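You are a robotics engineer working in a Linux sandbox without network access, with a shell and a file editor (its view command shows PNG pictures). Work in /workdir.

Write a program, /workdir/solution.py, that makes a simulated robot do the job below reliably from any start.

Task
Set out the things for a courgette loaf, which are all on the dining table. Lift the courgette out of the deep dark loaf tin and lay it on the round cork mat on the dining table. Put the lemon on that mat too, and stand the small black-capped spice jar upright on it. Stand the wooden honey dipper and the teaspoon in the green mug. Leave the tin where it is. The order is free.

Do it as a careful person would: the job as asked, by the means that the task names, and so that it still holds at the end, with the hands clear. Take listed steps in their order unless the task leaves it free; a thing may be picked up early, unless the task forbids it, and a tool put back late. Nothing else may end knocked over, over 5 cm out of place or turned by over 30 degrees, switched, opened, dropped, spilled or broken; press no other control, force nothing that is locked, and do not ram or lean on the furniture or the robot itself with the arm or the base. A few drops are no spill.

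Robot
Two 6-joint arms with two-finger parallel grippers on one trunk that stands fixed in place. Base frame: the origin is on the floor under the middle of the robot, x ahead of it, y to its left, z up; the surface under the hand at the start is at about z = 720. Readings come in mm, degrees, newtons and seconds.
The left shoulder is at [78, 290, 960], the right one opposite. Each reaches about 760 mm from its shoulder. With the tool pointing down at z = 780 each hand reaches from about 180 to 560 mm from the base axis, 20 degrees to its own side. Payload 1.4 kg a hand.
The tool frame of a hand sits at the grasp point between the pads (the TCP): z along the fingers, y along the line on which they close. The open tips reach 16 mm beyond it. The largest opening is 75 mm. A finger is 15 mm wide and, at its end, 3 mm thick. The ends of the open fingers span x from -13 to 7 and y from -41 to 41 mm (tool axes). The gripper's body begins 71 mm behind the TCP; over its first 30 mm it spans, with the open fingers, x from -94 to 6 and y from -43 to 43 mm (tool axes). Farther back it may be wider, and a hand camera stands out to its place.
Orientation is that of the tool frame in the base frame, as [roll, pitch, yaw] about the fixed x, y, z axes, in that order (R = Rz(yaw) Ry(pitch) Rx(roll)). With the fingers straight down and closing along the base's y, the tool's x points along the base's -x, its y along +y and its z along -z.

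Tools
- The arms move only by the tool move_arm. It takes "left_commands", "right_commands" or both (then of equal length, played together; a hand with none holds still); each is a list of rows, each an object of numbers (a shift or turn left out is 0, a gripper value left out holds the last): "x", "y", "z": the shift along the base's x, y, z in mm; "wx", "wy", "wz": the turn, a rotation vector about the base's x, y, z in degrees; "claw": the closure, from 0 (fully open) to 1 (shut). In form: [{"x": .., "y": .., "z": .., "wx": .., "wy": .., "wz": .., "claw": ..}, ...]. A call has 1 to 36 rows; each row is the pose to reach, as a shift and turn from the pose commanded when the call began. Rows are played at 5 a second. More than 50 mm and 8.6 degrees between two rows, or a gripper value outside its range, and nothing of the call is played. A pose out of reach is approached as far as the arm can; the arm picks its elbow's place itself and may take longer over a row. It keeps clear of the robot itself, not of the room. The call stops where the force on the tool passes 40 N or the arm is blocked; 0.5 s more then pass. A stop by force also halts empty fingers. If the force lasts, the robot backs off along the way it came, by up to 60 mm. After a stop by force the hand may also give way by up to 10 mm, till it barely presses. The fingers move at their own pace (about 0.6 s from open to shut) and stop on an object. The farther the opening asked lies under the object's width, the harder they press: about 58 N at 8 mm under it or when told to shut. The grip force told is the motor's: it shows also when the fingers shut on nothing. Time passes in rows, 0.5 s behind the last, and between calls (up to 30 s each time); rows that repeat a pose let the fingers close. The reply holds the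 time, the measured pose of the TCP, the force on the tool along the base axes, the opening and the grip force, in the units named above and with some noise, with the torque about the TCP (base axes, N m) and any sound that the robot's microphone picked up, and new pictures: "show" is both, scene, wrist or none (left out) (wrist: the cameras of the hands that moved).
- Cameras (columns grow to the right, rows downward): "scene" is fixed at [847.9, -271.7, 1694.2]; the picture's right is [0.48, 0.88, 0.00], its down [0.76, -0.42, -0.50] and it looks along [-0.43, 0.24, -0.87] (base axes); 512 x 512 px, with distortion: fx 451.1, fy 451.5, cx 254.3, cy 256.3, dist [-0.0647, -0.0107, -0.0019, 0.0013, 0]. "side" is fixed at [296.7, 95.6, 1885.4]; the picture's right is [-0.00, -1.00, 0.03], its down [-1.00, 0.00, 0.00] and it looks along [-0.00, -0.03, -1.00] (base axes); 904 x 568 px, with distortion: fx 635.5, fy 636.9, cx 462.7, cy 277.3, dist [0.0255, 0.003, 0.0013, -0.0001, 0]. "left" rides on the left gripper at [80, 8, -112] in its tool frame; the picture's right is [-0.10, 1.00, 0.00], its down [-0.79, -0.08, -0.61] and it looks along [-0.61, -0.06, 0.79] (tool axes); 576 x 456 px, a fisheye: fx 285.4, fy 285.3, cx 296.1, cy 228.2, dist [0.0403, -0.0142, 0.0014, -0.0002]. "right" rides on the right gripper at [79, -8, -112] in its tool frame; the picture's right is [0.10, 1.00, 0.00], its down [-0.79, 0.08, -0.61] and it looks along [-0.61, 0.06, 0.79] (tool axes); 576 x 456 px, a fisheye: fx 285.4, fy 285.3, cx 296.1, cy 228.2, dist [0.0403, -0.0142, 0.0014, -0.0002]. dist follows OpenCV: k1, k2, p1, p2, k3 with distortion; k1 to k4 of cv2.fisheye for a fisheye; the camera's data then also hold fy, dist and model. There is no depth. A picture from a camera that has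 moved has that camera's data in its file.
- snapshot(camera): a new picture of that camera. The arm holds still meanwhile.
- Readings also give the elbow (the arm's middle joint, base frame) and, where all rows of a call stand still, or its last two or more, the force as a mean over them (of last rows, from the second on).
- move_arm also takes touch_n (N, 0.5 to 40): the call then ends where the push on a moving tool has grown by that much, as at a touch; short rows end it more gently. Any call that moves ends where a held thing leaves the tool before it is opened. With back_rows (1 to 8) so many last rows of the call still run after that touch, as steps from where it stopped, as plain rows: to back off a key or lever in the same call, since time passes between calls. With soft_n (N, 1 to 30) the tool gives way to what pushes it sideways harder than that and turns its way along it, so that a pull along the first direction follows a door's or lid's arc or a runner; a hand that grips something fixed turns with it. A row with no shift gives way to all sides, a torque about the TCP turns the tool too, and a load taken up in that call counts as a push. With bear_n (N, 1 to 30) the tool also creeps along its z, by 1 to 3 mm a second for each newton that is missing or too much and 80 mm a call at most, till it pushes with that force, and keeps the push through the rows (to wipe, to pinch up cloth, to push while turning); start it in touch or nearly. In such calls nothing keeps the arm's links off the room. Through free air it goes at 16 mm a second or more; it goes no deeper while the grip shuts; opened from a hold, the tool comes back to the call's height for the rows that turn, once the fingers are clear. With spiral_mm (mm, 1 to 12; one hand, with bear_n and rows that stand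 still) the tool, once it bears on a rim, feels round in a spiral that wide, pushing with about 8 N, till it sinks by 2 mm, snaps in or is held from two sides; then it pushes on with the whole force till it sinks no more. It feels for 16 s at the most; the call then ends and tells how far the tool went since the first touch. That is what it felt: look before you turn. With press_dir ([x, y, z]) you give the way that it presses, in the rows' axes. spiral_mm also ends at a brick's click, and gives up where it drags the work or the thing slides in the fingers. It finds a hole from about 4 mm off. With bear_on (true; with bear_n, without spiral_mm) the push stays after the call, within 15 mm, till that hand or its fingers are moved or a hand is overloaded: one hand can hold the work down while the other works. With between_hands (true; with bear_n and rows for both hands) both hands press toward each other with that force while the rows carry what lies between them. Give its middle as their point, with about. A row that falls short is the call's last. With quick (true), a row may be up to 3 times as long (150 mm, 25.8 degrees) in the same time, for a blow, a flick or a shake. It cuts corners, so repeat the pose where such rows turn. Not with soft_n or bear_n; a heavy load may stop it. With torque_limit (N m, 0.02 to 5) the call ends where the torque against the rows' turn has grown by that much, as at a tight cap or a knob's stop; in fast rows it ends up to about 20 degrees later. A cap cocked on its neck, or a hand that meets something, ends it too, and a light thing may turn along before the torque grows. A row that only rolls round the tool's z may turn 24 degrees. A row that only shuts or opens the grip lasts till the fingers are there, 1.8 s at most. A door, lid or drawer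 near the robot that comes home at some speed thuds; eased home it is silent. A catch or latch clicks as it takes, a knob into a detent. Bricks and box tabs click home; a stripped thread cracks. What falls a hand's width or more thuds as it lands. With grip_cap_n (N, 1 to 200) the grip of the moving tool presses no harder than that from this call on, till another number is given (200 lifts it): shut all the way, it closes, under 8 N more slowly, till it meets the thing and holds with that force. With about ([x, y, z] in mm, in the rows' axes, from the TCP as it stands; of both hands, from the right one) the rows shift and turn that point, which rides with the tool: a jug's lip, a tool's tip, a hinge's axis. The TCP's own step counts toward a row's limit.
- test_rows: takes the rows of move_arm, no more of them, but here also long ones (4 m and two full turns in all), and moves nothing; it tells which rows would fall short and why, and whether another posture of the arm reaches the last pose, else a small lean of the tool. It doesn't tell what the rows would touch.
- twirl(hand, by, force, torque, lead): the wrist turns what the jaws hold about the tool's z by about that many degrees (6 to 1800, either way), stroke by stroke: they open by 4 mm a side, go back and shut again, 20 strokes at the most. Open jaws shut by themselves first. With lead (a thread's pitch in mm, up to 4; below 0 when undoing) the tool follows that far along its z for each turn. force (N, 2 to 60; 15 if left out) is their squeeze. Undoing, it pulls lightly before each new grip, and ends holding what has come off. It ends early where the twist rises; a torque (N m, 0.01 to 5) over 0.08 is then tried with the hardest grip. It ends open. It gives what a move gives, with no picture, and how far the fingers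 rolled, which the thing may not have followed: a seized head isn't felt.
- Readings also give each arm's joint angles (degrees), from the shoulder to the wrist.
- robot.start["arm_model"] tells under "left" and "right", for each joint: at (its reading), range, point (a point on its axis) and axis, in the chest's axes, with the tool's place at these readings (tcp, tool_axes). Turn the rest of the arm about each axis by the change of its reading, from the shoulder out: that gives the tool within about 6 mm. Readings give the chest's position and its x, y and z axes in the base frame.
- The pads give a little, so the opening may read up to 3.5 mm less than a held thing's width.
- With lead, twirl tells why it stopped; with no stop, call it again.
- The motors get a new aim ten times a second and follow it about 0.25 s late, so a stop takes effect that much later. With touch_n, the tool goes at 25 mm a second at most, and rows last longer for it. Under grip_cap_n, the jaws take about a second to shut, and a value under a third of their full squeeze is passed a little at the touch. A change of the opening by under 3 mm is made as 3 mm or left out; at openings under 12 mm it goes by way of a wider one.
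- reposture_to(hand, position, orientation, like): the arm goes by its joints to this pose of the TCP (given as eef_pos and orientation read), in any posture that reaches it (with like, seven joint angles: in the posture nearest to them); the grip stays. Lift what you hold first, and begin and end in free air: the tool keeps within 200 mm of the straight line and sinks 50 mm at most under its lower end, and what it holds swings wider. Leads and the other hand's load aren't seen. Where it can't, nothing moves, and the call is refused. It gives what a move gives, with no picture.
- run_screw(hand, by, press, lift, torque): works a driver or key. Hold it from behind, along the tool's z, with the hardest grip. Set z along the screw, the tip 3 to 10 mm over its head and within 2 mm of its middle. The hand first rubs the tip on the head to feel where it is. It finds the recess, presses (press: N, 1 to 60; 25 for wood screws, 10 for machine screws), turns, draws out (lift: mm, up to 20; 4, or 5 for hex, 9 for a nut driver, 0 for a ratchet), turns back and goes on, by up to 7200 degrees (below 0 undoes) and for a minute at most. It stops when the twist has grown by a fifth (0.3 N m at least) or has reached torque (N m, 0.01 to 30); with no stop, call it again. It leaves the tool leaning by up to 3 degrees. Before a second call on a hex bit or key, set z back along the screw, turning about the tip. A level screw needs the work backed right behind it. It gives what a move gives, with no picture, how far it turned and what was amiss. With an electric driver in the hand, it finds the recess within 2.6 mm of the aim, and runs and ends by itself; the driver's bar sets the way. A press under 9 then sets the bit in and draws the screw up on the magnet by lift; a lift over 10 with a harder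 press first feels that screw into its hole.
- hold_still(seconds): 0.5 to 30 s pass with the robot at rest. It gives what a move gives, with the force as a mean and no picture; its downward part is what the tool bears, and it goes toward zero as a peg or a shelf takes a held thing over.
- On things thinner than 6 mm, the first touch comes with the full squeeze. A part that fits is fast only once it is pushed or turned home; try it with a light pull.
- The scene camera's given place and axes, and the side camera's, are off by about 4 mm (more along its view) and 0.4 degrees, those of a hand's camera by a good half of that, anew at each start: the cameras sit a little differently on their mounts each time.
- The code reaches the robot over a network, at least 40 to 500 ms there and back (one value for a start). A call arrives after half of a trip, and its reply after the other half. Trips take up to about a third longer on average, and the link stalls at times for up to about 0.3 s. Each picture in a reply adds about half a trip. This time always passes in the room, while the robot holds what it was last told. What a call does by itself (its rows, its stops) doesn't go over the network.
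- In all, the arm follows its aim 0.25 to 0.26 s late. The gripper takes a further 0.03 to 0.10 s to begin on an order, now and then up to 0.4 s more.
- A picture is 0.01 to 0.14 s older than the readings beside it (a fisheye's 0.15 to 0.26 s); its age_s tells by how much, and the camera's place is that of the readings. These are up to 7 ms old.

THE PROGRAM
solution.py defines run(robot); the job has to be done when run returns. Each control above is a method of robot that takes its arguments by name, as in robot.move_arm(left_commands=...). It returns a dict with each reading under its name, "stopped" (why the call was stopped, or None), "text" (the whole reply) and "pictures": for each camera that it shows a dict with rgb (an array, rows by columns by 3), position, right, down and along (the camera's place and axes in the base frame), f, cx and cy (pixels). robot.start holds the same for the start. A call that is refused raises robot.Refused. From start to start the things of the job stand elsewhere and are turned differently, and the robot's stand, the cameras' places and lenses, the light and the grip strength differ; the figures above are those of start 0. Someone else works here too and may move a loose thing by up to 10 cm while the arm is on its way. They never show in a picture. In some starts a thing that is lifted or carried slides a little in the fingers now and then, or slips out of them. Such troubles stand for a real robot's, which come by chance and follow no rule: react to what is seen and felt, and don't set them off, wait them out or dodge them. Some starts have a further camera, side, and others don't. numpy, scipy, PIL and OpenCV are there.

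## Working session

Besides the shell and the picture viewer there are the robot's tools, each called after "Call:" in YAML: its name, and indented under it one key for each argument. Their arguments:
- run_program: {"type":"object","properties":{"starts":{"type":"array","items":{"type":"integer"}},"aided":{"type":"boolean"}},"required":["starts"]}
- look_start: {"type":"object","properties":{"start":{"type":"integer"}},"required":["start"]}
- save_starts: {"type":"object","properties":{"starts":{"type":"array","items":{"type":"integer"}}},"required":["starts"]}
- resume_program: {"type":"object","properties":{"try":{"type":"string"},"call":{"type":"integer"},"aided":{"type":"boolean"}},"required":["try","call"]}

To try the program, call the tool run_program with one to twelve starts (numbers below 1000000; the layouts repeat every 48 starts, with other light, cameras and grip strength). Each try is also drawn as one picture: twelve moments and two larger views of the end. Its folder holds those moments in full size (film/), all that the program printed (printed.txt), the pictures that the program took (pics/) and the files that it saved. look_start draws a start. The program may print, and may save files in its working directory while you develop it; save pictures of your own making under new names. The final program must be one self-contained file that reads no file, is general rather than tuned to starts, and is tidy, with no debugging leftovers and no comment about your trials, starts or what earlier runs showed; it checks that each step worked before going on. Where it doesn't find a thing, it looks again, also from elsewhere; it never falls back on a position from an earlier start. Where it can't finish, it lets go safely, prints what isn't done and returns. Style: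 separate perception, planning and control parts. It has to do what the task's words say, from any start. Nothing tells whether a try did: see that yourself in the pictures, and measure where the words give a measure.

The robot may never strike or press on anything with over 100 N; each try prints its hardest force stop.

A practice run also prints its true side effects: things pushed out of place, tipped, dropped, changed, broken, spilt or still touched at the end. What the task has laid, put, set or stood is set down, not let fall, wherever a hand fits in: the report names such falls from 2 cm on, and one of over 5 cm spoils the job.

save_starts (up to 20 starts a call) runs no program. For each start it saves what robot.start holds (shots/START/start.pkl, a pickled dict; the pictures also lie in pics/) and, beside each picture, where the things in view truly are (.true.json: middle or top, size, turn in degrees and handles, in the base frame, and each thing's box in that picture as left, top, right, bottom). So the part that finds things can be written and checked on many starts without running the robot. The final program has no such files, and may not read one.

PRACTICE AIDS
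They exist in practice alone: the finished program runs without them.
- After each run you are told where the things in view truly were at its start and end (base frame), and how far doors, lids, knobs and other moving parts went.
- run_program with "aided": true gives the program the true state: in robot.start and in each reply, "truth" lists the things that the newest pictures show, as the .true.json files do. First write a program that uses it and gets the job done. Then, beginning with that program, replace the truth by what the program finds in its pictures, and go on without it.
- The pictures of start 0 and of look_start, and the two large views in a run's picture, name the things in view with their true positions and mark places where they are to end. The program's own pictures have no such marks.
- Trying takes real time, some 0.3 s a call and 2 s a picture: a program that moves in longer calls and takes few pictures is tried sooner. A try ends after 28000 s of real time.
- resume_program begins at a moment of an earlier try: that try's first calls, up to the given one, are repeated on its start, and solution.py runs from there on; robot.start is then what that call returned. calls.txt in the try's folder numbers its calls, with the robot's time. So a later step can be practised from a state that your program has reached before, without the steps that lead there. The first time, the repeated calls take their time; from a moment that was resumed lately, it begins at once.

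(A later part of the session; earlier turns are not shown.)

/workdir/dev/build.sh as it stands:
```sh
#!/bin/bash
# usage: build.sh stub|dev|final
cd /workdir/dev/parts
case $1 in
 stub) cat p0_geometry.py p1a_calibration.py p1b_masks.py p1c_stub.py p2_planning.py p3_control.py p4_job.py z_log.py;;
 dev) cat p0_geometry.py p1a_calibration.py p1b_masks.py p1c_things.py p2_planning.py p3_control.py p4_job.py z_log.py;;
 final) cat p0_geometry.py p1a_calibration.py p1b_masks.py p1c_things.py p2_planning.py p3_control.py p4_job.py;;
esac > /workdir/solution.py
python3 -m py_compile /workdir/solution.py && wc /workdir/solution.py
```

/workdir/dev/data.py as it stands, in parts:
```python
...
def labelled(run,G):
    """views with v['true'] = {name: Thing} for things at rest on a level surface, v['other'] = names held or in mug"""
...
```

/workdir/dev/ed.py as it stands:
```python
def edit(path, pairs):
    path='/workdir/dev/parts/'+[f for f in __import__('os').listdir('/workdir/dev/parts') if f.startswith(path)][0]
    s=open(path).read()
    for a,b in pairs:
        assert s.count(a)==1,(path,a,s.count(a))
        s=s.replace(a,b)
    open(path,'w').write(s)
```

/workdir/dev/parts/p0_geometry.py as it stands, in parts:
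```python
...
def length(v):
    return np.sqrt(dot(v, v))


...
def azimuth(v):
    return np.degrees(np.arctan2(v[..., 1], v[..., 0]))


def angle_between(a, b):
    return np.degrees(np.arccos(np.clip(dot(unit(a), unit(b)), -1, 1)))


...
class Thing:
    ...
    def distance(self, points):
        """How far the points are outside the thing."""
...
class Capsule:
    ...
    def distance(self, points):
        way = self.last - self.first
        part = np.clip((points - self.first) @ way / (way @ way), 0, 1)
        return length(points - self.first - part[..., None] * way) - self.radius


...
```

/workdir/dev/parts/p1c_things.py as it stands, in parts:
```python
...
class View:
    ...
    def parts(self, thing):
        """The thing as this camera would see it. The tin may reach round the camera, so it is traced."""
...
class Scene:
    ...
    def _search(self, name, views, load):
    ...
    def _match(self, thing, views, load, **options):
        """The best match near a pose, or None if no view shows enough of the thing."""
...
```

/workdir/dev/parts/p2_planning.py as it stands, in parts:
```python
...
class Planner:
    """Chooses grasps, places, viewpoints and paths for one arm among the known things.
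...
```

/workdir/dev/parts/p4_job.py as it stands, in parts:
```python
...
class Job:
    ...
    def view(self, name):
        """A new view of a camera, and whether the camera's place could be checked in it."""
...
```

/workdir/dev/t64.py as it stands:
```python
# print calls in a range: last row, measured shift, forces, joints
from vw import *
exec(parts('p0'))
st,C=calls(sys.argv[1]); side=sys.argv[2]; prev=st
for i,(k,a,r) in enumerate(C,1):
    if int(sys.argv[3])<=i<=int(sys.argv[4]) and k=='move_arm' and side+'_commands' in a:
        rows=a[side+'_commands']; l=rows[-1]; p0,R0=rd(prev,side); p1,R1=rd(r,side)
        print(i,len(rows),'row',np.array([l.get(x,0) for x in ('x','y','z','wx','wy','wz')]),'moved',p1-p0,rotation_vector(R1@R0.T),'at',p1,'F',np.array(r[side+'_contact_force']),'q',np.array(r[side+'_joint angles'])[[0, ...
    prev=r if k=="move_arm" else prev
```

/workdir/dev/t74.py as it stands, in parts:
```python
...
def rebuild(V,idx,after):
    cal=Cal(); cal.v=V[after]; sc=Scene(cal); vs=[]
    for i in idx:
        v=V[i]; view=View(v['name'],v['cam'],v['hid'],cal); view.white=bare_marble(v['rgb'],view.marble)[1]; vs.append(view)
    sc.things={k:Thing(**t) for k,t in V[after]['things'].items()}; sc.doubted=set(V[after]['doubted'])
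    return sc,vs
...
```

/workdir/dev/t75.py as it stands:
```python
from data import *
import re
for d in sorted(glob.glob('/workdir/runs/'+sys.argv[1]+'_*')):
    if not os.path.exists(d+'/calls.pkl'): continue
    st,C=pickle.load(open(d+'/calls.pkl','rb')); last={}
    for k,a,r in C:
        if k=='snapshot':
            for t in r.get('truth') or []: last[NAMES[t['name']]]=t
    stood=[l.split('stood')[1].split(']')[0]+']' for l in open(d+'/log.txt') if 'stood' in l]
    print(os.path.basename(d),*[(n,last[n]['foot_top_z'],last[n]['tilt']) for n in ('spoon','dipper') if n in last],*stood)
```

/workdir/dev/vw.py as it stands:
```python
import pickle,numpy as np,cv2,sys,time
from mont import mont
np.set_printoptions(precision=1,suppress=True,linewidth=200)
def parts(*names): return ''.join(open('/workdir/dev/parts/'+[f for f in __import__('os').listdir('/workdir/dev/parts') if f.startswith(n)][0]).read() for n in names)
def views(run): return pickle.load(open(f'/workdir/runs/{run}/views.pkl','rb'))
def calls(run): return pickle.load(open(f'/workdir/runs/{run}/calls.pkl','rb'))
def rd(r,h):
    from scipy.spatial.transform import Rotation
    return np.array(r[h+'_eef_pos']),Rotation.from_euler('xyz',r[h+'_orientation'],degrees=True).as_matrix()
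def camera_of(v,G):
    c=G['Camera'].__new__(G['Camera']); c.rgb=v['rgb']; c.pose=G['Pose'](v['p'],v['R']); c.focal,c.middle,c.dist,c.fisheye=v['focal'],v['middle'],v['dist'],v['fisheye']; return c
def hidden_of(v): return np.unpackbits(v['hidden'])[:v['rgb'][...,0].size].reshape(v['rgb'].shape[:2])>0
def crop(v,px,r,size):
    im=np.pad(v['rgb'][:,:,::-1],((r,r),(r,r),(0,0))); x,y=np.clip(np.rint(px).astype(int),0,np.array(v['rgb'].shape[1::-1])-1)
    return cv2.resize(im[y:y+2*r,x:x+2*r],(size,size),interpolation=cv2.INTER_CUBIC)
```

```bash
cd /workdir/dev; python3 t64.py 016_start26 left 192 204; echo; python3 t64.py 016_start26 left 166 174;  grep -n stood ../runs/015_start29/log.txt
```

```text
192 19 row [204.4 -53.8 152.6  73.9  13.3 -41.8] moved [207.8 -53.6 159.6] [ 73.2  11.9 -41.3] at [462.1 327.9 938.1] F [ 1.2 -0.3  2.5] q [ 16.3  34.4  85.2  67.  130.4 -71.9] w 7.3 29.4 {}
195 3 row [ 2.   2.   3.  -0.7  0.3 -0.1] moved [-0.1  2.3  0.7] [ 0.2  0.8 -0.3] at [462.  330.2 938.8] F [-5.2  0.7 -0.9] q [ 16.   34.4  85.1  67.4 130.4 -72.7] w 7.3 29.0 {}
196 3 row [ 3.2 -0.8  3.2 -0.6 -1.1 -0. ] moved [3.6 0.6 0.9] [-0.2 -0.5 -0.3] at [465.6 330.8 939.7] F [-3.1  1.2 -1.4] q [ 15.8  34.5  84.7  66.9 130.4 -73.3] w 7.3 28.4 {}
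197 8 row [ -2.1  -9.4 -55.2   0.2   1.3   0.1] moved [  1.   -8.2 -47.3] [ 0.1  0.3 -0.1] at [466.6 322.6 892.4] F [1.8 0.1 2. ] q [ 16.9  39.1  88.4  59.6 130.3 -72.1] w 7.3 29.2 {}
200 8 row [  8.3  -9.9 -55.2  -0.5  -0.7   0.1] moved [ 10.3  -4.4 -30.3] [ 3.7 -1.6 -0.6] at [476.9 318.2 862.1] F [-3.1  1.   8.7] q [ 18.   45.2  87.8  54.6 134.3 -70.6] w 7.3 29.0 {}
201 1 row [ 2.7  7.  30.9  4.8 -1.5 -1.1] moved [-0.9  1.8  3.3] [ 1.3  0.  -0.2] at [476.  320.  865.4] F [ 4.6 -2.6 -0.5] q [ 18.   45.   88.2  54.9 135.5 -70.6] w 7.3 29.2 {}
202 2 row [0 0 0 0 0 0] moved [-0.2 -0.1 -1.1] [-0.1 -0.1 -0. ] at [475.8 319.9 864.3] F [ 3.3 -1.  -0.2] q [ 18.1  45.   88.4  54.5 135.5 -70.6] w 26.3 0.0 {}
203 11 row [ -7.  -48.4  50.4  -0.5  -0.3  -0.2] moved [ -8.4 -46.5  42.1] [-0.5  0.4 -0.3] at [467.4 273.4 906.4] F [-0.9  0.6 -1.1] q [ 24.3  44.5  78.8  70.6 133.7 -62.4] w 26.3 0.0 {}
204 6 row [ -1.8  15.7  20.6 -22.6   3.    3.5] moved [-2.2 12.6 19. ] [-22.6   3.2   4. ] at [465.2 286.  925.4] F [-0.9 -1.  -2.3] q [ 16.5  35.4  77.3  71.5 112.2 -71. ] w 74.9 0.0 {}

167 4 row [ 0.9  0.4 11.9  0.6 -1.7  0. ] moved [-0.3  1.4  3.8] [ 0.9 -0.1 -0.2] at [463.2 327.7 934.3] F [-0.6  0.4 -1.2] q [ 19.3  46.1  79.5  77.1 146.5 -58.8] w 2.0 31.3 {}
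168 8 row [ -8.9  -6.9 -59.5  -0.5   1.    0.6] moved [ -6.8  -7.2 -46.3] [-0.3 -0.5  0.2] at [456.4 320.5 888. ] F [1.1 0.3 2.5] q [ 20.5  50.3  83.3  70.5 145.9 -56.4] w 2.0 31.2 {}
171 8 row [ -6.2  -8.2 -57.6  -0.4  -0.2   0.1] moved [ -6.1  -8.9 -54.9] [ 0.1 -0.2 -0.1] at [450.3 311.6 833.1] F [-3.3  2.9  4.5] q [ 22.   57.4  84.4  64.  145.5 -54.1] w 2.0 31.7 {}
172 1 row [ 1.5  0.9  7.9  0.3 -0.4 -0.2] moved [0.5 0.9 1.1] [-0.  -0.   0.1] at [450.8 312.5 834.2] F [ 1.9 -1.2  0.5] q [ 21.9  57.3  84.4  64.1 145.5 -54.2] w 2.0 31.7 {}
173 2 row [0 0 0 0 0 0] moved [ 0.   0.1 -0.1] [0. 0. 0.] at [450.8 312.6 834.1] F [-0.6  0.2  0.6] q [ 21.9  57.3  84.4  64.1 145.5 -54.2] w 26.0 0.0 {}
174 12 row [ -4.2 -56.9  29.4  -0.5   0.7   0. ] moved [ -3.  -56.2  31.5] [-0.3 -0.1 -0.3] at [447.8 256.4 865.6] F [-4.4  4.3  2.2] q [ 29.   59.7  72.   81.9 141.9 -44.2] w 26.0 0.1 {}
85:c132 v45   stood [-6.9 -2.  -5.6] [1.4, -1.2, -0.3]
106:c163 v56   stood [ 6.1  5.3 31.6] [4.3, -4.1, -1.8]
```

```bash
cd /workdir/dev; cp -r parts parts_before_019; python3 - <<'E'
from ed import edit
edit('p1c_th',[
('''        """Whether a thing could be there: on the table, and not inside another."""''',
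 '''        """Whether a thing could be there: on the table, and not inside another, though under the tin's rim."""'''),
('''        gaps = [(other.distance(centres) - radii).min() for other in others]
''','''        gaps = [(other.distance(centres) - radii).min() + TIN_OVERHANG * (other.name == "tin") for other in others]
'''),
('''        """The best match near a pose, or None if no view shows enough of the thing."""
        near = 1.6 * thing.size if thing.name == "tin" else 0
        views = [view for view in views if length(thing.centre - view.camera.pose.p) > near
                 and (view.parts(thing) > 0)[view.free].sum() > 20]
''','''        """The best match near a pose, or None if no view shows enough of the thing."""
        views = [view for view in views if view.tells_about(thing)]
'''),
('''    def over_mug(self, mug):''','''    def tells_about(self, thing):
        """Whether a thing is in view, unless it is the tin from close by or the jar with its cap behind it."""
        to_eye = self.camera.pose.p - thing.centre
        if thing.name == "tin" and length(to_eye) < 1.6 * thing.size:
            return False
        if thing.name == "jar" and angle_between(to_eye, thing.axis) > 125:
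            return False
        return (self.parts(thing) > 0)[self.free].sum() > 20

    def over_mug(self, mug):'''),
])
edit('p0',[('TIN_FLARE = np.array([15.0, 13.0])\n','TIN_FLARE = np.array([15.0, 13.0])\nTIN_OVERHANG = 16.0\n')])
edit('p4',[
('"spoon": "left", "dipper": "left"}','"dipper": "left", "spoon": "left"}'),
('''        for spots in [Planner.goal_spots] * 3 + [Planner.spots_on_table] * 2 + [None] * 2:
            into_mug''','''        choices = [Planner.goal_spots] * 3 + [Planner.spots_on_table] * 2 + [None] * 2
        while choices:
            spots = choices.pop(0)
            into_mug'''),
('''                    return (self.stand_in_mug if into_mug else self.lay_down)(arm, spot)
''','''                    return (self.stand_in_mug if into_mug else self.lay_down)(arm, spot)
                choices = [other for other in choices if other is not spots]
'''),
])
E
cat > t76.py <<'E'
from t74 import *
for run,sets in (('016_start0',[(range(7),7),([30,31],32)]),('016_start48',[(range(7),7),([30,31],32)])):
    V=labelled(run,globals())
    for idx,after in sets:
        sc,vs=rebuild(V,idx,after); true=V[0]['true']['spoon']
        sc._search('spoon',vs,None); th=sc.things.get('spoon')
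        print(run,th and (th.centre-true.centre,float(azimuth(th.axis))))
V=labelled('016_start0',globals())
for i in (53,56,59,62,102,105,106,107,122,123,124):
    sc,vs=rebuild(V,[i],i); jar=sc.things['jar']; m=sc._match(jar,vs,None)
    print(i,float(angle_between(vs[0].camera.pose.p-jar.centre,jar.axis)),m and (m.quality,m.thing.centre-jar.centre))
E
python3 t76.py
```

```text
016_start0 (array([-1.2, -2.2,  0. ]), -0.1971171145399392)
016_start0 (array([-1.2, -3.8,  0. ]), 0.3622935054263)
016_start48 (array([-0.1, -1.2,  0. ]), 1.3051128378467196)
016_start48 (array([ 0.8, -2.3,  0. ]), 0.7419379731099043)
53 148.56135661576417 None
56 145.7077170183217 None
59 142.99692231548758 None
62 144.26844691467517 None
102 150.95849706199002 None
105 157.86671768987003 None
106 163.768639393521 None
107 168.58456247109248 None
122 25.996015329660576 (np.float64(1.4436194253422217), array([-0.2, -1.9,  0. ]))
123 19.50501720219703 (np.float64(1.3885362232690361), array([-0.1, -1. ,  0. ]))
124 14.092360186394366 (np.float64(1.3812502727441858), array([ 1.5, -0.3,  0. ]))
```

```bash
cd /workdir/dev; ./build.sh dev
```

```text
  2462  14121 123081 /workdir/solution.py
```

Call:
run_program:
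  starts: [32,33,34,35,36,37,38,39]
  aided: true

```text
start 32: the program ran to its end; ended at 277 s after 163 calls; force stops 0; side effects: none; picture: runs/019_start32/film.png
truly, at the start (base frame, mm): courgette middle [370.0, 60.0, 747.0], turned -90.0 degrees; round place mat middle [510.0, -280.0, 723.0], turned -90.0 degrees; lemon middle [273.0, -229.0, 748.0], turned 125.0 degrees; jar of cinnamon middle [566.0, 0.0, 762.0], turned -106.0 degrees; honey dipper middle [514.0, 247.0, 732.0], turned -106.0 degrees; stoneware mug middle [620.0, 105.0, 764.0], turned -162.0 degrees; teaspoon middle [207.0, 49.0, 727.0], turned 78.0 degrees; loaf tin middle [370.0, 60.0, 755.0], turned -90.0 degrees
truly, at the end (base frame, mm): courgette middle [508.0, -352.0, 749.0], turned 179.0 degrees; round place mat middle [510.0, -280.0, 723.0], turned -90.0 degrees; lemon middle [439.0, -239.0, 754.0], turned 91.0 degrees; jar of cinnamon middle [561.0, -207.0, 768.0], turned -112.0 degrees; honey dipper middle [655.0, 101.0, 787.0], turned 120.0 degrees; stoneware mug middle [620.0, 105.0, 764.0], turned -162.0 degrees; teaspoon middle [649.0, 110.0, 782.0], turned 179.0 degrees
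calls 163 views 57 cpu 44

start 33: the program ran to its end; ended at 295 s after 159 calls; force stops 0; side effects: none; picture: runs/019_start33/film.png
truly, at the start (base frame, mm): courgette middle [420.0, 110.0, 747.0], turned -90.0 degrees; round place mat middle [560.0, -230.0, 723.0], turned -90.0 degrees; lemon middle [309.0, -191.0, 748.0], turned 138.0 degrees; jar of cinnamon middle [661.0, 1.0, 762.0], turned -29.0 degrees; honey dipper middle [554.0, 323.0, 732.0], turned -133.0 degrees; stoneware mug middle [618.0, 118.0, 764.0], turned -143.0 degrees; teaspoon middle [289.0, 59.0, 727.0], turned 91.0 degrees; loaf tin middle [420.0, 110.0, 755.0], turned -90.0 degrees
truly, at the end (base frame, mm): courgette middle [564.0, -301.0, 749.0], turned -165.0 degrees; round place mat middle [560.0, -230.0, 723.0], turned -90.0 degrees; lemon middle [486.0, -186.0, 754.0], turned 89.0 degrees; jar of cinnamon middle [616.0, -158.0, 768.0], turned -56.0 degrees; honey dipper middle [646.0, 120.0, 788.0], turned 120.0 degrees; stoneware mug middle [618.0, 118.0, 764.0], turned -143.0 degrees; teaspoon middle [642.0, 136.0, 783.0], turned -149.0 degrees
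calls 159 views 57 cpu 43

start 34: the program ran to its end; ended at 257 s after 152 calls; force stops 0; side effects: none; picture: runs/019_start34/film.png
truly, at the start (base frame, mm): courgette middle [370.0, 160.0, 747.0], turned -90.0 degrees; round place mat middle [510.0, -180.0, 723.0], turned -90.0 degrees; lemon middle [271.0, -61.0, 748.0], turned 101.0 degrees; jar of cinnamon middle [621.0, 61.0, 762.0], turned 164.0 degrees; honey dipper middle [524.0, 336.0, 732.0], turned -106.0 degrees; stoneware mug middle [641.0, 249.0, 764.0], turned 99.0 degrees; teaspoon middle [254.0, 189.0, 727.0], turned 71.0 degrees; loaf tin middle [370.0, 160.0, 755.0], turned -90.0 degrees
truly, at the end (base frame, mm): courgette middle [510.0, -250.0, 749.0], turned -165.0 degrees; round place mat middle [510.0, -180.0, 723.0], turned -90.0 degrees; lemon middle [436.0, -133.0, 754.0], turned 79.0 degrees; jar of cinnamon middle [562.0, -105.0, 768.0], turned 167.0 degrees; honey dipper middle [656.0, 225.0, 785.0], turned 127.0 degrees; stoneware mug middle [641.0, 249.0, 764.0], turned 99.0 degrees; teaspoon middle [651.0, 240.0, 782.0], turned -124.0 degrees
calls 152 views 57 cpu 43

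start 35: the program ran to its end; ended at 283 s after 156 calls; force stops 0; side effects: none; picture: runs/019_start35/film.png
truly, at the start (base frame, mm): courgette middle [370.0, 60.0, 747.0], turned -90.0 degrees; round place mat middle [510.0, -280.0, 723.0], turned -90.0 degrees; lemon middle [274.0, -196.0, 748.0], turned -50.0 degrees; jar of cinnamon middle [486.0, -52.0, 762.0], turned -44.0 degrees; honey dipper middle [547.0, 285.0, 732.0], turned -11.0 degrees; stoneware mug middle [554.0, 140.0, 764.0], turned -155.0 degrees; teaspoon middle [239.0, 10.0, 727.0], turned 64.0 degrees; loaf tin middle [370.0, 60.0, 755.0], turned -90.0 degrees
truly, at the end (base frame, mm): courgette middle [503.0, -351.0, 749.0], turned 180.0 degrees; round place mat middle [510.0, -280.0, 723.0], turned -90.0 degrees; lemon middle [437.0, -229.0, 754.0], turned -89.0 degrees; jar of cinnamon middle [561.0, -209.0, 768.0], turned -75.0 degrees; honey dipper middle [572.0, 134.0, 786.0], turned 128.0 degrees; stoneware mug middle [555.0, 140.0, 764.0], turned -156.0 degrees; teaspoon middle [590.0, 142.0, 787.0], turned 132.0 degrees
calls 156 views 57 cpu 45

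start 36: the program ran to its end; ended at 292 s after 158 calls; force stops 0; side effects: none; picture: runs/019_start36/film.png
truly, at the start (base frame, mm): courgette middle [420.0, 110.0, 747.0], turned -90.0 degrees; round place mat middle [560.0, -230.0, 723.0], turned -90.0 degrees; lemon middle [320.0, -106.0, 748.0], turned -137.0 degrees; jar of cinnamon middle [628.0, 33.0, 762.0], turned -10.0 degrees; honey dipper middle [594.0, 308.0, 732.0], turned -129.0 degrees; stoneware mug middle [595.0, 132.0, 764.0], turned 21.0 degrees; teaspoon middle [277.0, 93.0, 727.0], turned 44.0 degrees; loaf tin middle [420.0, 110.0, 755.0], turned -90.0 degrees
truly, at the end (base frame, mm): courgette middle [561.0, -303.0, 749.0], turned -165.0 degrees; round place mat middle [560.0, -230.0, 723.0], turned -90.0 degrees; lemon middle [493.0, -180.0, 754.0], turned -147.0 degrees; jar of cinnamon middle [613.0, -157.0, 768.0], turned -13.0 degrees; honey dipper middle [592.0, 116.0, 789.0], turned 118.0 degrees; stoneware mug middle [595.0, 132.0, 764.0], turned 21.0 degrees; teaspoon middle [580.0, 111.0, 784.0], turned 138.0 degrees
calls 158 views 57 cpu 44

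start 37: the program ran to its end; ended at 329 s after 156 calls; force stops 0; side effects: none; picture: runs/019_start37/film.png
truly, at the start (base frame, mm): courgette middle [420.0, 60.0, 747.0], turned -90.0 degrees; round place mat middle [560.0, -280.0, 723.0], turned -90.0 degrees; lemon middle [266.0, -126.0, 748.0], turned -84.0 degrees; jar of cinnamon middle [633.0, -33.0, 762.0], turned -86.0 degrees; honey dipper middle [605.0, 204.0, 732.0], turned -70.0 degrees; stoneware mug middle [571.0, 58.0, 764.0], turned -21.0 degrees; teaspoon middle [299.0, 110.0, 727.0], turned -100.0 degrees; loaf tin middle [420.0, 60.0, 755.0], turned -90.0 degrees
truly, at the end (base frame, mm): courgette middle [562.0, -352.0, 749.0], turned -165.0 degrees; round place mat middle [560.0, -280.0, 723.0], turned -90.0 degrees; lemon middle [484.0, -227.0, 754.0], turned -89.0 degrees; jar of cinnamon middle [613.0, -206.0, 768.0], turned -95.0 degrees; honey dipper middle [552.0, 49.0, 787.0], turned 98.0 degrees; stoneware mug middle [571.0, 58.0, 764.0], turned -21.0 degrees; teaspoon middle [565.0, 40.0, 793.0], turned 67.0 degrees
c148 v53 SETBACK a move was stopped: stopped in row 8 (left hand): the held thing left the tool; the commanded pose is now the measured one
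calls 156 views 57 cpu 45

start 38: the program ran to its end; ended at 315 s after 169 calls; force stops 0; side effects: none; picture: runs/019_start38/film.png
truly, at the start (base frame, mm): courgette middle [370.0, 60.0, 747.0], turned -90.0 degrees; round place mat middle [510.0, -280.0, 723.0], turned -90.0 degrees; lemon middle [238.0, -74.0, 748.0], turned 89.0 degrees; jar of cinnamon middle [553.0, -29.0, 762.0], turned -131.0 degrees; honey dipper middle [430.0, 306.0, 732.0], turned -79.0 degrees; stoneware mug middle [654.0, 119.0, 764.0], turned 115.0 degrees; teaspoon middle [249.0, 59.0, 727.0], turned -69.0 degrees; loaf tin middle [370.0, 60.0, 755.0], turned -90.0 degrees
truly, at the end (base frame, mm): courgette middle [513.0, -351.0, 749.0], turned -180.0 degrees; round place mat middle [510.0, -280.0, 723.0], turned -90.0 degrees; lemon middle [435.0, -234.0, 754.0], turned 62.0 degrees; jar of cinnamon middle [589.0, -207.0, 768.0], turned -159.0 degrees; honey dipper middle [672.0, 89.0, 788.0], turned 177.0 degrees; stoneware mug middle [654.0, 119.0, 764.0], turned 115.0 degrees; teaspoon middle [657.0, 83.0, 786.0], turned 55.0 degrees
c131 v47 SETBACK the fingers didn't get it
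calls 169 views 64 cpu 50

start 39: the program ran to its end; ended at 303 s after 187 calls; force stops 0; side effects: none; picture: runs/019_start39/film.png
truly, at the start (base frame, mm): courgette middle [370.0, 110.0, 747.0], turned -90.0 degrees; round place mat middle [510.0, -230.0, 723.0], turned -90.0 degrees; lemon middle [271.0, -102.0, 748.0], turned 49.0 degrees; jar of cinnamon middle [521.0, -7.0, 762.0], turned -46.0 degrees; honey dipper middle [519.0, 371.0, 732.0], turned 27.0 degrees; stoneware mug middle [582.0, 255.0, 764.0], turned 90.0 degrees; teaspoon middle [260.0, 116.0, 727.0], turned -90.0 degrees; loaf tin middle [370.0, 110.0, 755.0], turned -90.0 degrees
truly, at the end (base frame, mm): courgette middle [507.0, -300.0, 749.0], turned -165.0 degrees; round place mat middle [510.0, -230.0, 723.0], turned -90.0 degrees; lemon middle [432.0, -184.0, 754.0], turned 32.0 degrees; jar of cinnamon middle [564.0, -157.0, 768.0], turned -48.0 degrees; honey dipper middle [591.0, 248.0, 787.0], turned -92.0 degrees; stoneware mug middle [582.0, 255.0, 764.0], turned 90.0 degrees; teaspoon middle [592.0, 227.0, 784.0], turned 155.0 degrees
calls 187 views 68 cpu 50
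```

```bash
cd /workdir/dev; python3 t75.py '019'; ls ../runs | tail -10; cut -c1-200 ../runs/019_start37/log.txt | tail -22
```

```text
019_start32 ('spoon', [721.0, 844.0], 55) ('dipper', [719.0, 855.0], 99)  [ 0.5 -3.4  2.9]  [ 0.3  1.7 -0.1]
019_start33 ('spoon', [719.0, 846.0], 57) ('dipper', [718.0, 857.0], 69)  [-0.7  0.2 -5.2]  [-4.7  2.3 -4.4]
019_start34 ('spoon', [720.0, 844.0], 55) ('dipper', [719.0, 852.0], 83)  [-2.9  0.7 -3.7]  [-3.6 -2.3 -0.1]
019_start35 ('spoon', [719.0, 854.0], 65) ('dipper', [719.0, 852.0], 84)  [-5.1 -1.6  1.9]  [ 6.6 -5.2  1.2]
019_start36 ('spoon', [720.0, 847.0], 57) ('dipper', [719.0, 859.0], 70)  [-2.1 -0.4 -1.8]  [-3.9  1.2 -3.4]
019_start37 ('spoon', [722.0, 864.0], 103) ('dipper', [719.0, 856.0], 82)  [1.4 6.3 0.8]
019_start38 ('spoon', [720.0, 852.0], 62) ('dipper', [718.0, 857.0], 65)  [ 0.1 -1.   2.6]  [ 4.1 -1.   2.6]
019_start39 ('spoon', [719.0, 849.0], 59) ('dipper', [718.0, 856.0], 76)  [-2.6  2.8 -0. ]  [-1.5  1.3 -1.2]
017_start0
018_start0
019_start32
019_start33
019_start34
019_start35
019_start36
019_start37
019_start38
019_start39
c131 v46   look left dipper(mug) [7.8 7.7 2.7] -5
c133 v46   miss [-1.9  0.6  1.5]
c134 v46   no registration
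c134 v47   look left dipper(mug) [7.8 7.7 2.7] -5
c136 v47   gripped 6.8 31.5
c138 v47   miss [-1.9 -3.1  0.7]
c139 v47   no registration
c140 v49   look left scene dipper(mug) [7.7 7.4 2.7] -5
c140 v49   load spoon [24.8 -0.  25. ] [87.5 -0.  48.4] width 6.8 z 766.2 787.7 | off [1.5 1.4 3.3] yaw -102.0 -99.1 tilt 1 0.6 [761.0, 779.0]
c140 v49   place 6912 [565.6  65.  795.9] [  0.   17.4 -98.5]
c143 v51   look left scene dipper(mug) [7.8 7.4 2.7] -5
c143 v51   load spoon [24.8 -0.  25. ] [87.5 -0.  48.4] width 6.8 z 834.5 973.1 | off [0.6 2.7 4.1] yaw 74.0 93.3 tilt 85 -79.6 [829.0, 972.0]
c143 v51   in hand  head moved [-1.8  3.6  3.1] err [0.6 2.7 4.1] -> [1.2 1.5 3.1]
c144 v51   miss [ 0.1 -0.7  1.4]
c147 v53   look left scene dipper(mug) [7.8 7.3 2.7] -5
c147 v53   load spoon [24.2  1.1 25.9] [85.7  3.5 51.4] width 6.8 z 786.3 925.0 | off [1.4 0.  4.1] yaw 73.0 76.1 tilt 85 -80.2 [781.0, 924.0]
c148 v53   says stopped in row 8 (left hand): the held thing left the tool; the commanded pose is now the measured one
c148 v53 SETBACK a move was stopped: stopped in row 8 (left hand): the held thing left the tool; the commanded pose is now the measured one
c151 v53   visit left [549.6  54.5 784.8]
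c153 v55   in mug spoon [-42.8  34.  -83.7] [ 5.6 -4.6  6.4]
c153 v55   look left scene
c156 v56   look scene
```

```bash
cd /workdir/dev; cut -c1-200 ../runs/019_start38/log.txt | tail -48; python3 t64.py 019_start37 left 140 152
```

```text
c109 v40   load dipper [31.2 -0.  13.6] [99.9 -0.   5.2] width 7.7 z 829.8 964.6 | off [ 1.9  0.9 -4.5] yaw 152.0 151.5 tilt 77 -72.6 [826.0, 968.0]
c109 v40   in hand  head moved [0. 0. 0.] err [ 1.9  0.9 -4.5] -> [ 1.9  0.9 -4.5]
c111 v40   miss [-0.1  0.1  1.1]
c114 v42   look left scene
c114 v42   load dipper [31.2 -0.  13.6] [99.9 -0.   5.2] width 7.7 z 786.2 921.3 | off [ 2.1 -1.  -3.5] yaw 149.0 149.8 tilt 77 -73.1 [782.0, 924.0]
c116 v42   stood [ 0.1 -1.   2.6] [2.1, -0.5, -0.5]
c119 v42   visit left [677.7  94.4 784.8]
c121 v44   in mug dipper [-48.9  24.4 -83.7] [3.2 7.8 3.4]
c121 v44   look left scene
c121 v44 spoon left grasps 474 spots 6912 cost 9.3 hold [-38.7   1.4  11.2] axis [-96.6  -0.   26. ] open 33.5
c123 v44   no registration
c123 v45   look left spoon [  1.5 -61.    0.3] 1
c125 v45   miss [-0.6  0.5 -0.1]
c126 v46   look left spoon [  1.5 -68.1   0.3] 0
c127 v46   miss [ 1.2 -0.9 -0.8]
c128 v47   look left spoon [  1.5 -68.1   0.3] 0
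c130 v47   gripped 0.0 28.2
c131 v47   gripped 0.0 28.2
c131 v47 SETBACK the fingers didn't get it
c134 v47   visit left [249.8  59.  726.7]
c136 v49   look left scene
c136 v49 spoon left grasps 175 spots 6912 cost 6.7 hold [-37.6   1.6  11.5] axis [-95.   -0.   31.3] open 33.9
c138 v50   look left
c140 v50   miss [ 0.5 -1.3  2.8]
c141 v50   no registration
c141 v51   look left
c142 v51   miss [-0.9 -1.4  1.3]
c143 v51   no registration
c143 v52   look left
c145 v52   gripped 7.0 9.9
c147 v52   miss [ 0.4 -0.6 -1.5]
c149 v54   look left scene
c149 v54   load spoon [-26.5   0.   20.7] [-95.   -0.   31.3] width 7.0 z 766.9 788.4 | off [ 0.1  0.9 -0.3] yaw -70.0 -68.6 tilt 11 0.8 [763.0, 783.0]
c149 v54   place 6912 [657.7  91.2 801.9] [ 18.7  32.4 -92.7]
c152 v56   look left scene
c152 v56   load spoon [-26.5   0.   20.7] [-95.   -0.   31.3] width 6.9 z 828.6 960.5 | off [ 1.1 -1.3  0.8] yaw 57.0 62.3 tilt 75 -68.4 [825.0, 966.0]
c152 v56   in hand unchanged head moved [0. 0. 0.] err [ 1.1 -1.3  0.8] -> [ 1.1 -1.3  0.8]
c154 v56   miss [0.6 0.1 2.3]
c157 v58   look left scene
c157 v58   load spoon [-26.5   0.   20.7] [-95.   -0.   31.3] width 6.9 z 786.3 918.0 | off [ 1.1 -1.5  0.2] yaw 57.0 62.0 tilt 75 -68.1 [782.0, 923.0]
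c159 v58   stood [ 4.1 -1.   2.6] [-12.8, 0.1, 2.0]
c162 v58   visit left [655.6  88.6 784.8]
c164 v60   in mug spoon None
c164 v60   look left scene doubted ['spoon'] unseen ['spoon']
c165 v60   visit left [655.6  88.6 784.8]
c167 v62   in mug spoon [-48.9  24.4 -83.7] [-14.7   0.4  -0.6]
c167 v62   look left scene spoon(mug) [-14.7   0.4  -0.6] -99
c169 v63   look scene spoon(mug) [-14.7   0.4  -0.6] -99
141 30 row [ 240.1  -89.   159.8   37.9 -101.8  -98.8] moved [241.1 -87.1 156.3] [  36.3 -100.1  -99.7] at [548.5  57.3 946.3] F [1.7 0.8 0.7] q [ 20.1  29.5  88.5  13.4  61.5 -29.9] w 6.8 31.0 {}
144 3 row [-3.8 -1.3  1.4 -0.5  0.   0.2] moved [-2.3 -1.   1.9] [-0.1 -0.3 -0.1] at [546.2  56.3 948.2] F [ 7.8 -1.7  1.1] q [ 20.3  28.9  89.3  12.9  61.5 -29.8] w 6.8 31.2 {}
145 9 row [  5.5   7.8 -64.5   0.3   1.   -0.3] moved [  4.2   3.9 -50.8] [-0.1  0.2  0.2] at [550.4  60.2 897.4] F [ 0.7 -1.   0.6] q [ 19.6  33.2  94.6   3.6  61.1 -30.2] w 6.8 31.3 {}
148 8 row [  5.3   4.6 -61.2  -0.1  -0.3   0. ] moved [  6.8   3.2 -59.2] [-0.1 -0.8 -0.2] at [557.2  63.4 838.2] F [ 0.3 -0.2 -0.1] q [ 18.9  40.3  98.2  -7.7  60.4 -30.9] w 0.8 0.2 {}
149 2 row [0 0 0 0 0 0] moved [ 0.   0.1 -0.1] [0. 0. 0.] at [557.2  63.5 838.1] F [-0.2 -0.3  0.2] q [ 18.9  40.4  98.2  -7.7  60.4 -30.9] w 26.0 0.1 {}
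150 9 row [-33.6  43.5  42.4  -0.1  -0.2  -0.1] moved [-30.   42.7  39. ] [0.1 0.  0.2] at [527.2 106.2 877.1] F [ 4.7 -2.3 -0.9] q [ 14.8  28.3 107.7  -3.4  57.6 -34.1] w 26.0 0.0 {}
151 15 row [-22.3 -62.8  29.9  74.3 -14.9 -48.4] moved [-24.6 -60.9  35.7] [ 73.3 -14.6 -48.4] at [502.6  45.3 912.8] F [-1.   1.6  0.3] q [ 40.4  41.6  69.7  53.8 107.9 -91.2] w 74.4 0.1 {}
```

Call:
run_program:
  starts: [40,41,42,43,44,45,46,47]
  aided: true

```text
start 40: the program ran to its end; ended at 270 s after 164 calls; force stops 0; side effects: none; picture: runs/020_start40/film.png
truly, at the start (base frame, mm): courgette middle [370.0, 60.0, 747.0], turned -90.0 degrees; round place mat middle [510.0, -280.0, 723.0], turned -90.0 degrees; lemon middle [220.0, -181.0, 748.0], turned -166.0 degrees; jar of cinnamon middle [487.0, 66.0, 762.0], turned 98.0 degrees; honey dipper middle [417.0, 238.0, 732.0], turned -179.0 degrees; stoneware mug middle [606.0, 210.0, 764.0], turned 144.0 degrees; teaspoon middle [259.0, 147.0, 727.0], turned 83.0 degrees; loaf tin middle [370.0, 60.0, 755.0], turned -90.0 degrees
truly, at the end (base frame, mm): courgette middle [506.0, -353.0, 749.0], turned 180.0 degrees; round place mat middle [510.0, -280.0, 723.0], turned -90.0 degrees; lemon middle [440.0, -227.0, 754.0], turned -106.0 degrees; jar of cinnamon middle [560.0, -209.0, 768.0], turned 46.0 degrees; honey dipper middle [634.0, 193.0, 786.0], turned -164.0 degrees; stoneware mug middle [606.0, 210.0, 764.0], turned 144.0 degrees; teaspoon middle [645.0, 202.0, 792.0], turned 179.0 degrees
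c131 v47 SETBACK it isn't where it was
calls 164 views 62 cpu 46

start 41: the program ran to its end; ended at 310 s after 181 calls; force stops 0; side effects: none; picture: runs/020_start41/film.png
truly, at the start (base frame, mm): courgette middle [470.0, 10.0, 747.0], turned -90.0 degrees; round place mat middle [610.0, -330.0, 723.0], turned -90.0 degrees; lemon middle [317.0, -177.0, 748.0], turned 163.0 degrees; jar of cinnamon middle [591.0, -94.0, 762.0], turned -148.0 degrees; honey dipper middle [550.0, 309.0, 732.0], turned -144.0 degrees; stoneware mug middle [734.0, 62.0, 764.0], turned 25.0 degrees; teaspoon middle [340.0, -22.0, 727.0], turned -82.0 degrees; loaf tin middle [470.0, 10.0, 755.0], turned -90.0 degrees
truly, at the end (base frame, mm): courgette middle [584.0, -403.0, 749.0], turned 165.0 degrees; round place mat middle [610.0, -330.0, 723.0], turned -90.0 degrees; lemon middle [537.0, -288.0, 754.0], turned 102.0 degrees; jar of cinnamon middle [661.0, -258.0, 768.0], turned -167.0 degrees; honey dipper middle [726.0, 46.0, 786.0], turned 174.0 degrees; stoneware mug middle [734.0, 62.0, 764.0], turned 25.0 degrees; teaspoon middle [737.0, 52.0, 791.0], turned 143.0 degrees
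c136 v47 SETBACK the fingers didn't get it
c148 v51 SETBACK it isn't where it was
calls 181 views 66 cpu 48

start 42: the program ran to its end; ended at 291 s after 161 calls; force stops 0; side effects: none; picture: runs/020_start42/film.png
truly, at the start (base frame, mm): courgette middle [370.0, 60.0, 747.0], turned -90.0 degrees; round place mat middle [510.0, -280.0, 723.0], turned -90.0 degrees; lemon middle [261.0, -163.0, 748.0], turned 34.0 degrees; jar of cinnamon middle [548.0, 14.0, 762.0], turned 168.0 degrees; honey dipper middle [368.0, 215.0, 732.0], turned -180.0 degrees; stoneware mug middle [583.0, 177.0, 764.0], turned -9.0 degrees; teaspoon middle [246.0, 31.0, 727.0], turned 86.0 degrees; loaf tin middle [370.0, 60.0, 755.0], turned -90.0 degrees
truly, at the end (base frame, mm): courgette middle [511.0, -351.0, 749.0], turned -180.0 degrees; round place mat middle [510.0, -280.0, 723.0], turned -90.0 degrees; lemon middle [435.0, -232.0, 754.0], turned -16.0 degrees; jar of cinnamon middle [559.0, -209.0, 768.0], turned 166.0 degrees; honey dipper middle [573.0, 167.0, 782.0], turned 108.0 degrees; stoneware mug middle [583.0, 177.0, 764.0], turned -9.0 degrees; teaspoon middle [570.0, 190.0, 783.0], turned -132.0 degrees
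c141 v51 SETBACK it has moved too far in the fingers
calls 161 views 61 cpu 44

start 43: the program ran to its end; ended at 280 s after 164 calls; force stops 0; side effects: none; picture: runs/020_start43/film.png
truly, at the start (base frame, mm): courgette middle [370.0, 160.0, 747.0], turned -90.0 degrees; round place mat middle [510.0, -180.0, 723.0], turned -90.0 degrees; lemon middle [219.0, 34.0, 748.0], turned 147.0 degrees; jar of cinnamon middle [543.0, 80.0, 762.0], turned 76.0 degrees; honey dipper middle [393.0, 394.0, 732.0], turned 79.0 degrees; stoneware mug middle [620.0, 297.0, 764.0], turned 101.0 degrees; teaspoon middle [268.0, 270.0, 727.0], turned -96.0 degrees; loaf tin middle [370.0, 160.0, 755.0], turned -90.0 degrees
truly, at the end (base frame, mm): courgette middle [510.0, -251.0, 749.0], turned -165.0 degrees; round place mat middle [510.0, -180.0, 723.0], turned -90.0 degrees; lemon middle [443.0, -135.0, 754.0], turned 99.0 degrees; jar of cinnamon middle [560.0, -107.0, 768.0], turned 99.0 degrees; honey dipper middle [633.0, 288.0, 786.0], turned 178.0 degrees; stoneware mug middle [620.0, 297.0, 764.0], turned 101.0 degrees; teaspoon middle [641.0, 274.0, 790.0], turned -156.0 degrees
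c143 v51 SETBACK it has moved too far in the fingers
calls 164 views 61 cpu 45

start 44: the program ran to its end; ended at 298 s after 152 calls; force stops 0; side effects: none; picture: runs/020_start44/film.png
truly, at the start (base frame, mm): courgette middle [420.0, 60.0, 747.0], turned -90.0 degrees; round place mat middle [560.0, -280.0, 723.0], turned -90.0 degrees; lemon middle [305.0, -170.0, 748.0], turned -35.0 degrees; jar of cinnamon middle [660.0, -11.0, 762.0], turned -22.0 degrees; honey dipper middle [565.0, 236.0, 732.0], turned -57.0 degrees; stoneware mug middle [615.0, 74.0, 764.0], turned 176.0 degrees; teaspoon middle [278.0, -12.0, 727.0], turned 77.0 degrees; loaf tin middle [420.0, 60.0, 755.0], turned -90.0 degrees
truly, at the end (base frame, mm): courgette middle [558.0, -351.0, 749.0], turned -165.0 degrees; round place mat middle [560.0, -280.0, 723.0], turned -90.0 degrees; lemon middle [487.0, -229.0, 754.0], turned -90.0 degrees; jar of cinnamon middle [636.0, -207.0, 768.0], turned -30.0 degrees; honey dipper middle [651.0, 66.0, 790.0], turned 127.0 degrees; stoneware mug middle [615.0, 74.0, 764.0], turned 176.0 degrees; teaspoon middle [644.0, 82.0, 783.0], turned -168.0 degrees
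calls 152 views 57 cpu 41

start 45: the program ran to its end; ended at 297 s after 154 calls; force stops 0; side effects: none; picture: runs/020_start45/film.png
truly, at the start (base frame, mm): courgette middle [370.0, 110.0, 747.0], turned -90.0 degrees; round place mat middle [510.0, -230.0, 723.0], turned -90.0 degrees; lemon middle [249.0, -89.0, 748.0], turned 90.0 degrees; jar of cinnamon middle [601.0, 17.0, 762.0], turned -85.0 degrees; honey dipper middle [450.0, 385.0, 732.0], turned -44.0 degrees; stoneware mug middle [522.0, 130.0, 764.0], turned 159.0 degrees; teaspoon middle [228.0, 97.0, 727.0], turned 93.0 degrees; loaf tin middle [370.0, 110.0, 755.0], turned -90.0 degrees
truly, at the end (base frame, mm): courgette middle [507.0, -302.0, 749.0], turned -180.0 degrees; round place mat middle [510.0, -230.0, 723.0], turned -90.0 degrees; lemon middle [434.0, -182.0, 754.0], turned 61.0 degrees; jar of cinnamon middle [586.0, -155.0, 768.0], turned -90.0 degrees; honey dipper middle [544.0, 110.0, 783.0], turned 89.0 degrees; stoneware mug middle [521.0, 129.0, 764.0], turned 161.0 degrees; teaspoon middle [543.0, 136.0, 784.0], turned -141.0 degrees
calls 154 views 57 cpu 42

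start 46: the program ran to its end; ended at 292 s after 162 calls; force stops 0; side effects: none; picture: runs/020_start46/film.png
truly, at the start (base frame, mm): courgette middle [370.0, 160.0, 747.0], turned -90.0 degrees; round place mat middle [510.0, -180.0, 723.0], turned -90.0 degrees; lemon middle [269.0, -82.0, 748.0], turned -20.0 degrees; jar of cinnamon middle [589.0, 43.0, 762.0], turned 39.0 degrees; honey dipper middle [364.0, 366.0, 732.0], turned -116.0 degrees; stoneware mug middle [523.0, 285.0, 764.0], turned -8.0 degrees; teaspoon middle [220.0, 121.0, 727.0], turned 98.0 degrees; loaf tin middle [370.0, 160.0, 755.0], turned -90.0 degrees
truly, at the end (base frame, mm): courgette middle [510.0, -251.0, 749.0], turned -165.0 degrees; round place mat middle [510.0, -180.0, 723.0], turned -90.0 degrees; lemon middle [438.0, -128.0, 754.0], turned -60.0 degrees; jar of cinnamon middle [564.0, -106.0, 768.0], turned 12.0 degrees; honey dipper middle [519.0, 278.0, 789.0], turned 161.0 degrees; stoneware mug middle [523.0, 285.0, 764.0], turned -8.0 degrees; teaspoon middle [525.0, 288.0, 788.0], turned 145.0 degrees
c141 v51 SETBACK it has moved too far in the fingers
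calls 162 views 61 cpu 44

start 47: the program ran to its end; ended at 286 s after 156 calls; force stops 0; side effects: none; picture: runs/020_start47/film.png
truly, at the start (base frame, mm): courgette middle [370.0, 110.0, 747.0], turned -90.0 degrees; round place mat middle [510.0, -230.0, 723.0], turned -90.0 degrees; lemon middle [245.0, -73.0, 748.0], turned -10.0 degrees; jar of cinnamon middle [587.0, -3.0, 762.0], turned -51.0 degrees; honey dipper middle [437.0, 365.0, 732.0], turned 42.0 degrees; stoneware mug middle [609.0, 243.0, 764.0], turned 66.0 degrees; teaspoon middle [237.0, 79.0, 727.0], turned -111.0 degrees; loaf tin middle [370.0, 110.0, 755.0], turned -90.0 degrees
truly, at the end (base frame, mm): courgette middle [514.0, -301.0, 749.0], turned 180.0 degrees; round place mat middle [510.0, -230.0, 723.0], turned -90.0 degrees; lemon middle [433.0, -180.0, 754.0], turned -16.0 degrees; jar of cinnamon middle [560.0, -155.0, 768.0], turned -41.0 degrees; honey dipper middle [607.0, 213.0, 786.0], turned 66.0 degrees; stoneware mug middle [609.0, 243.0, 764.0], turned 66.0 degrees; teaspoon middle [618.0, 229.0, 786.0], turned 175.0 degrees
calls 156 views 57 cpu 42
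```

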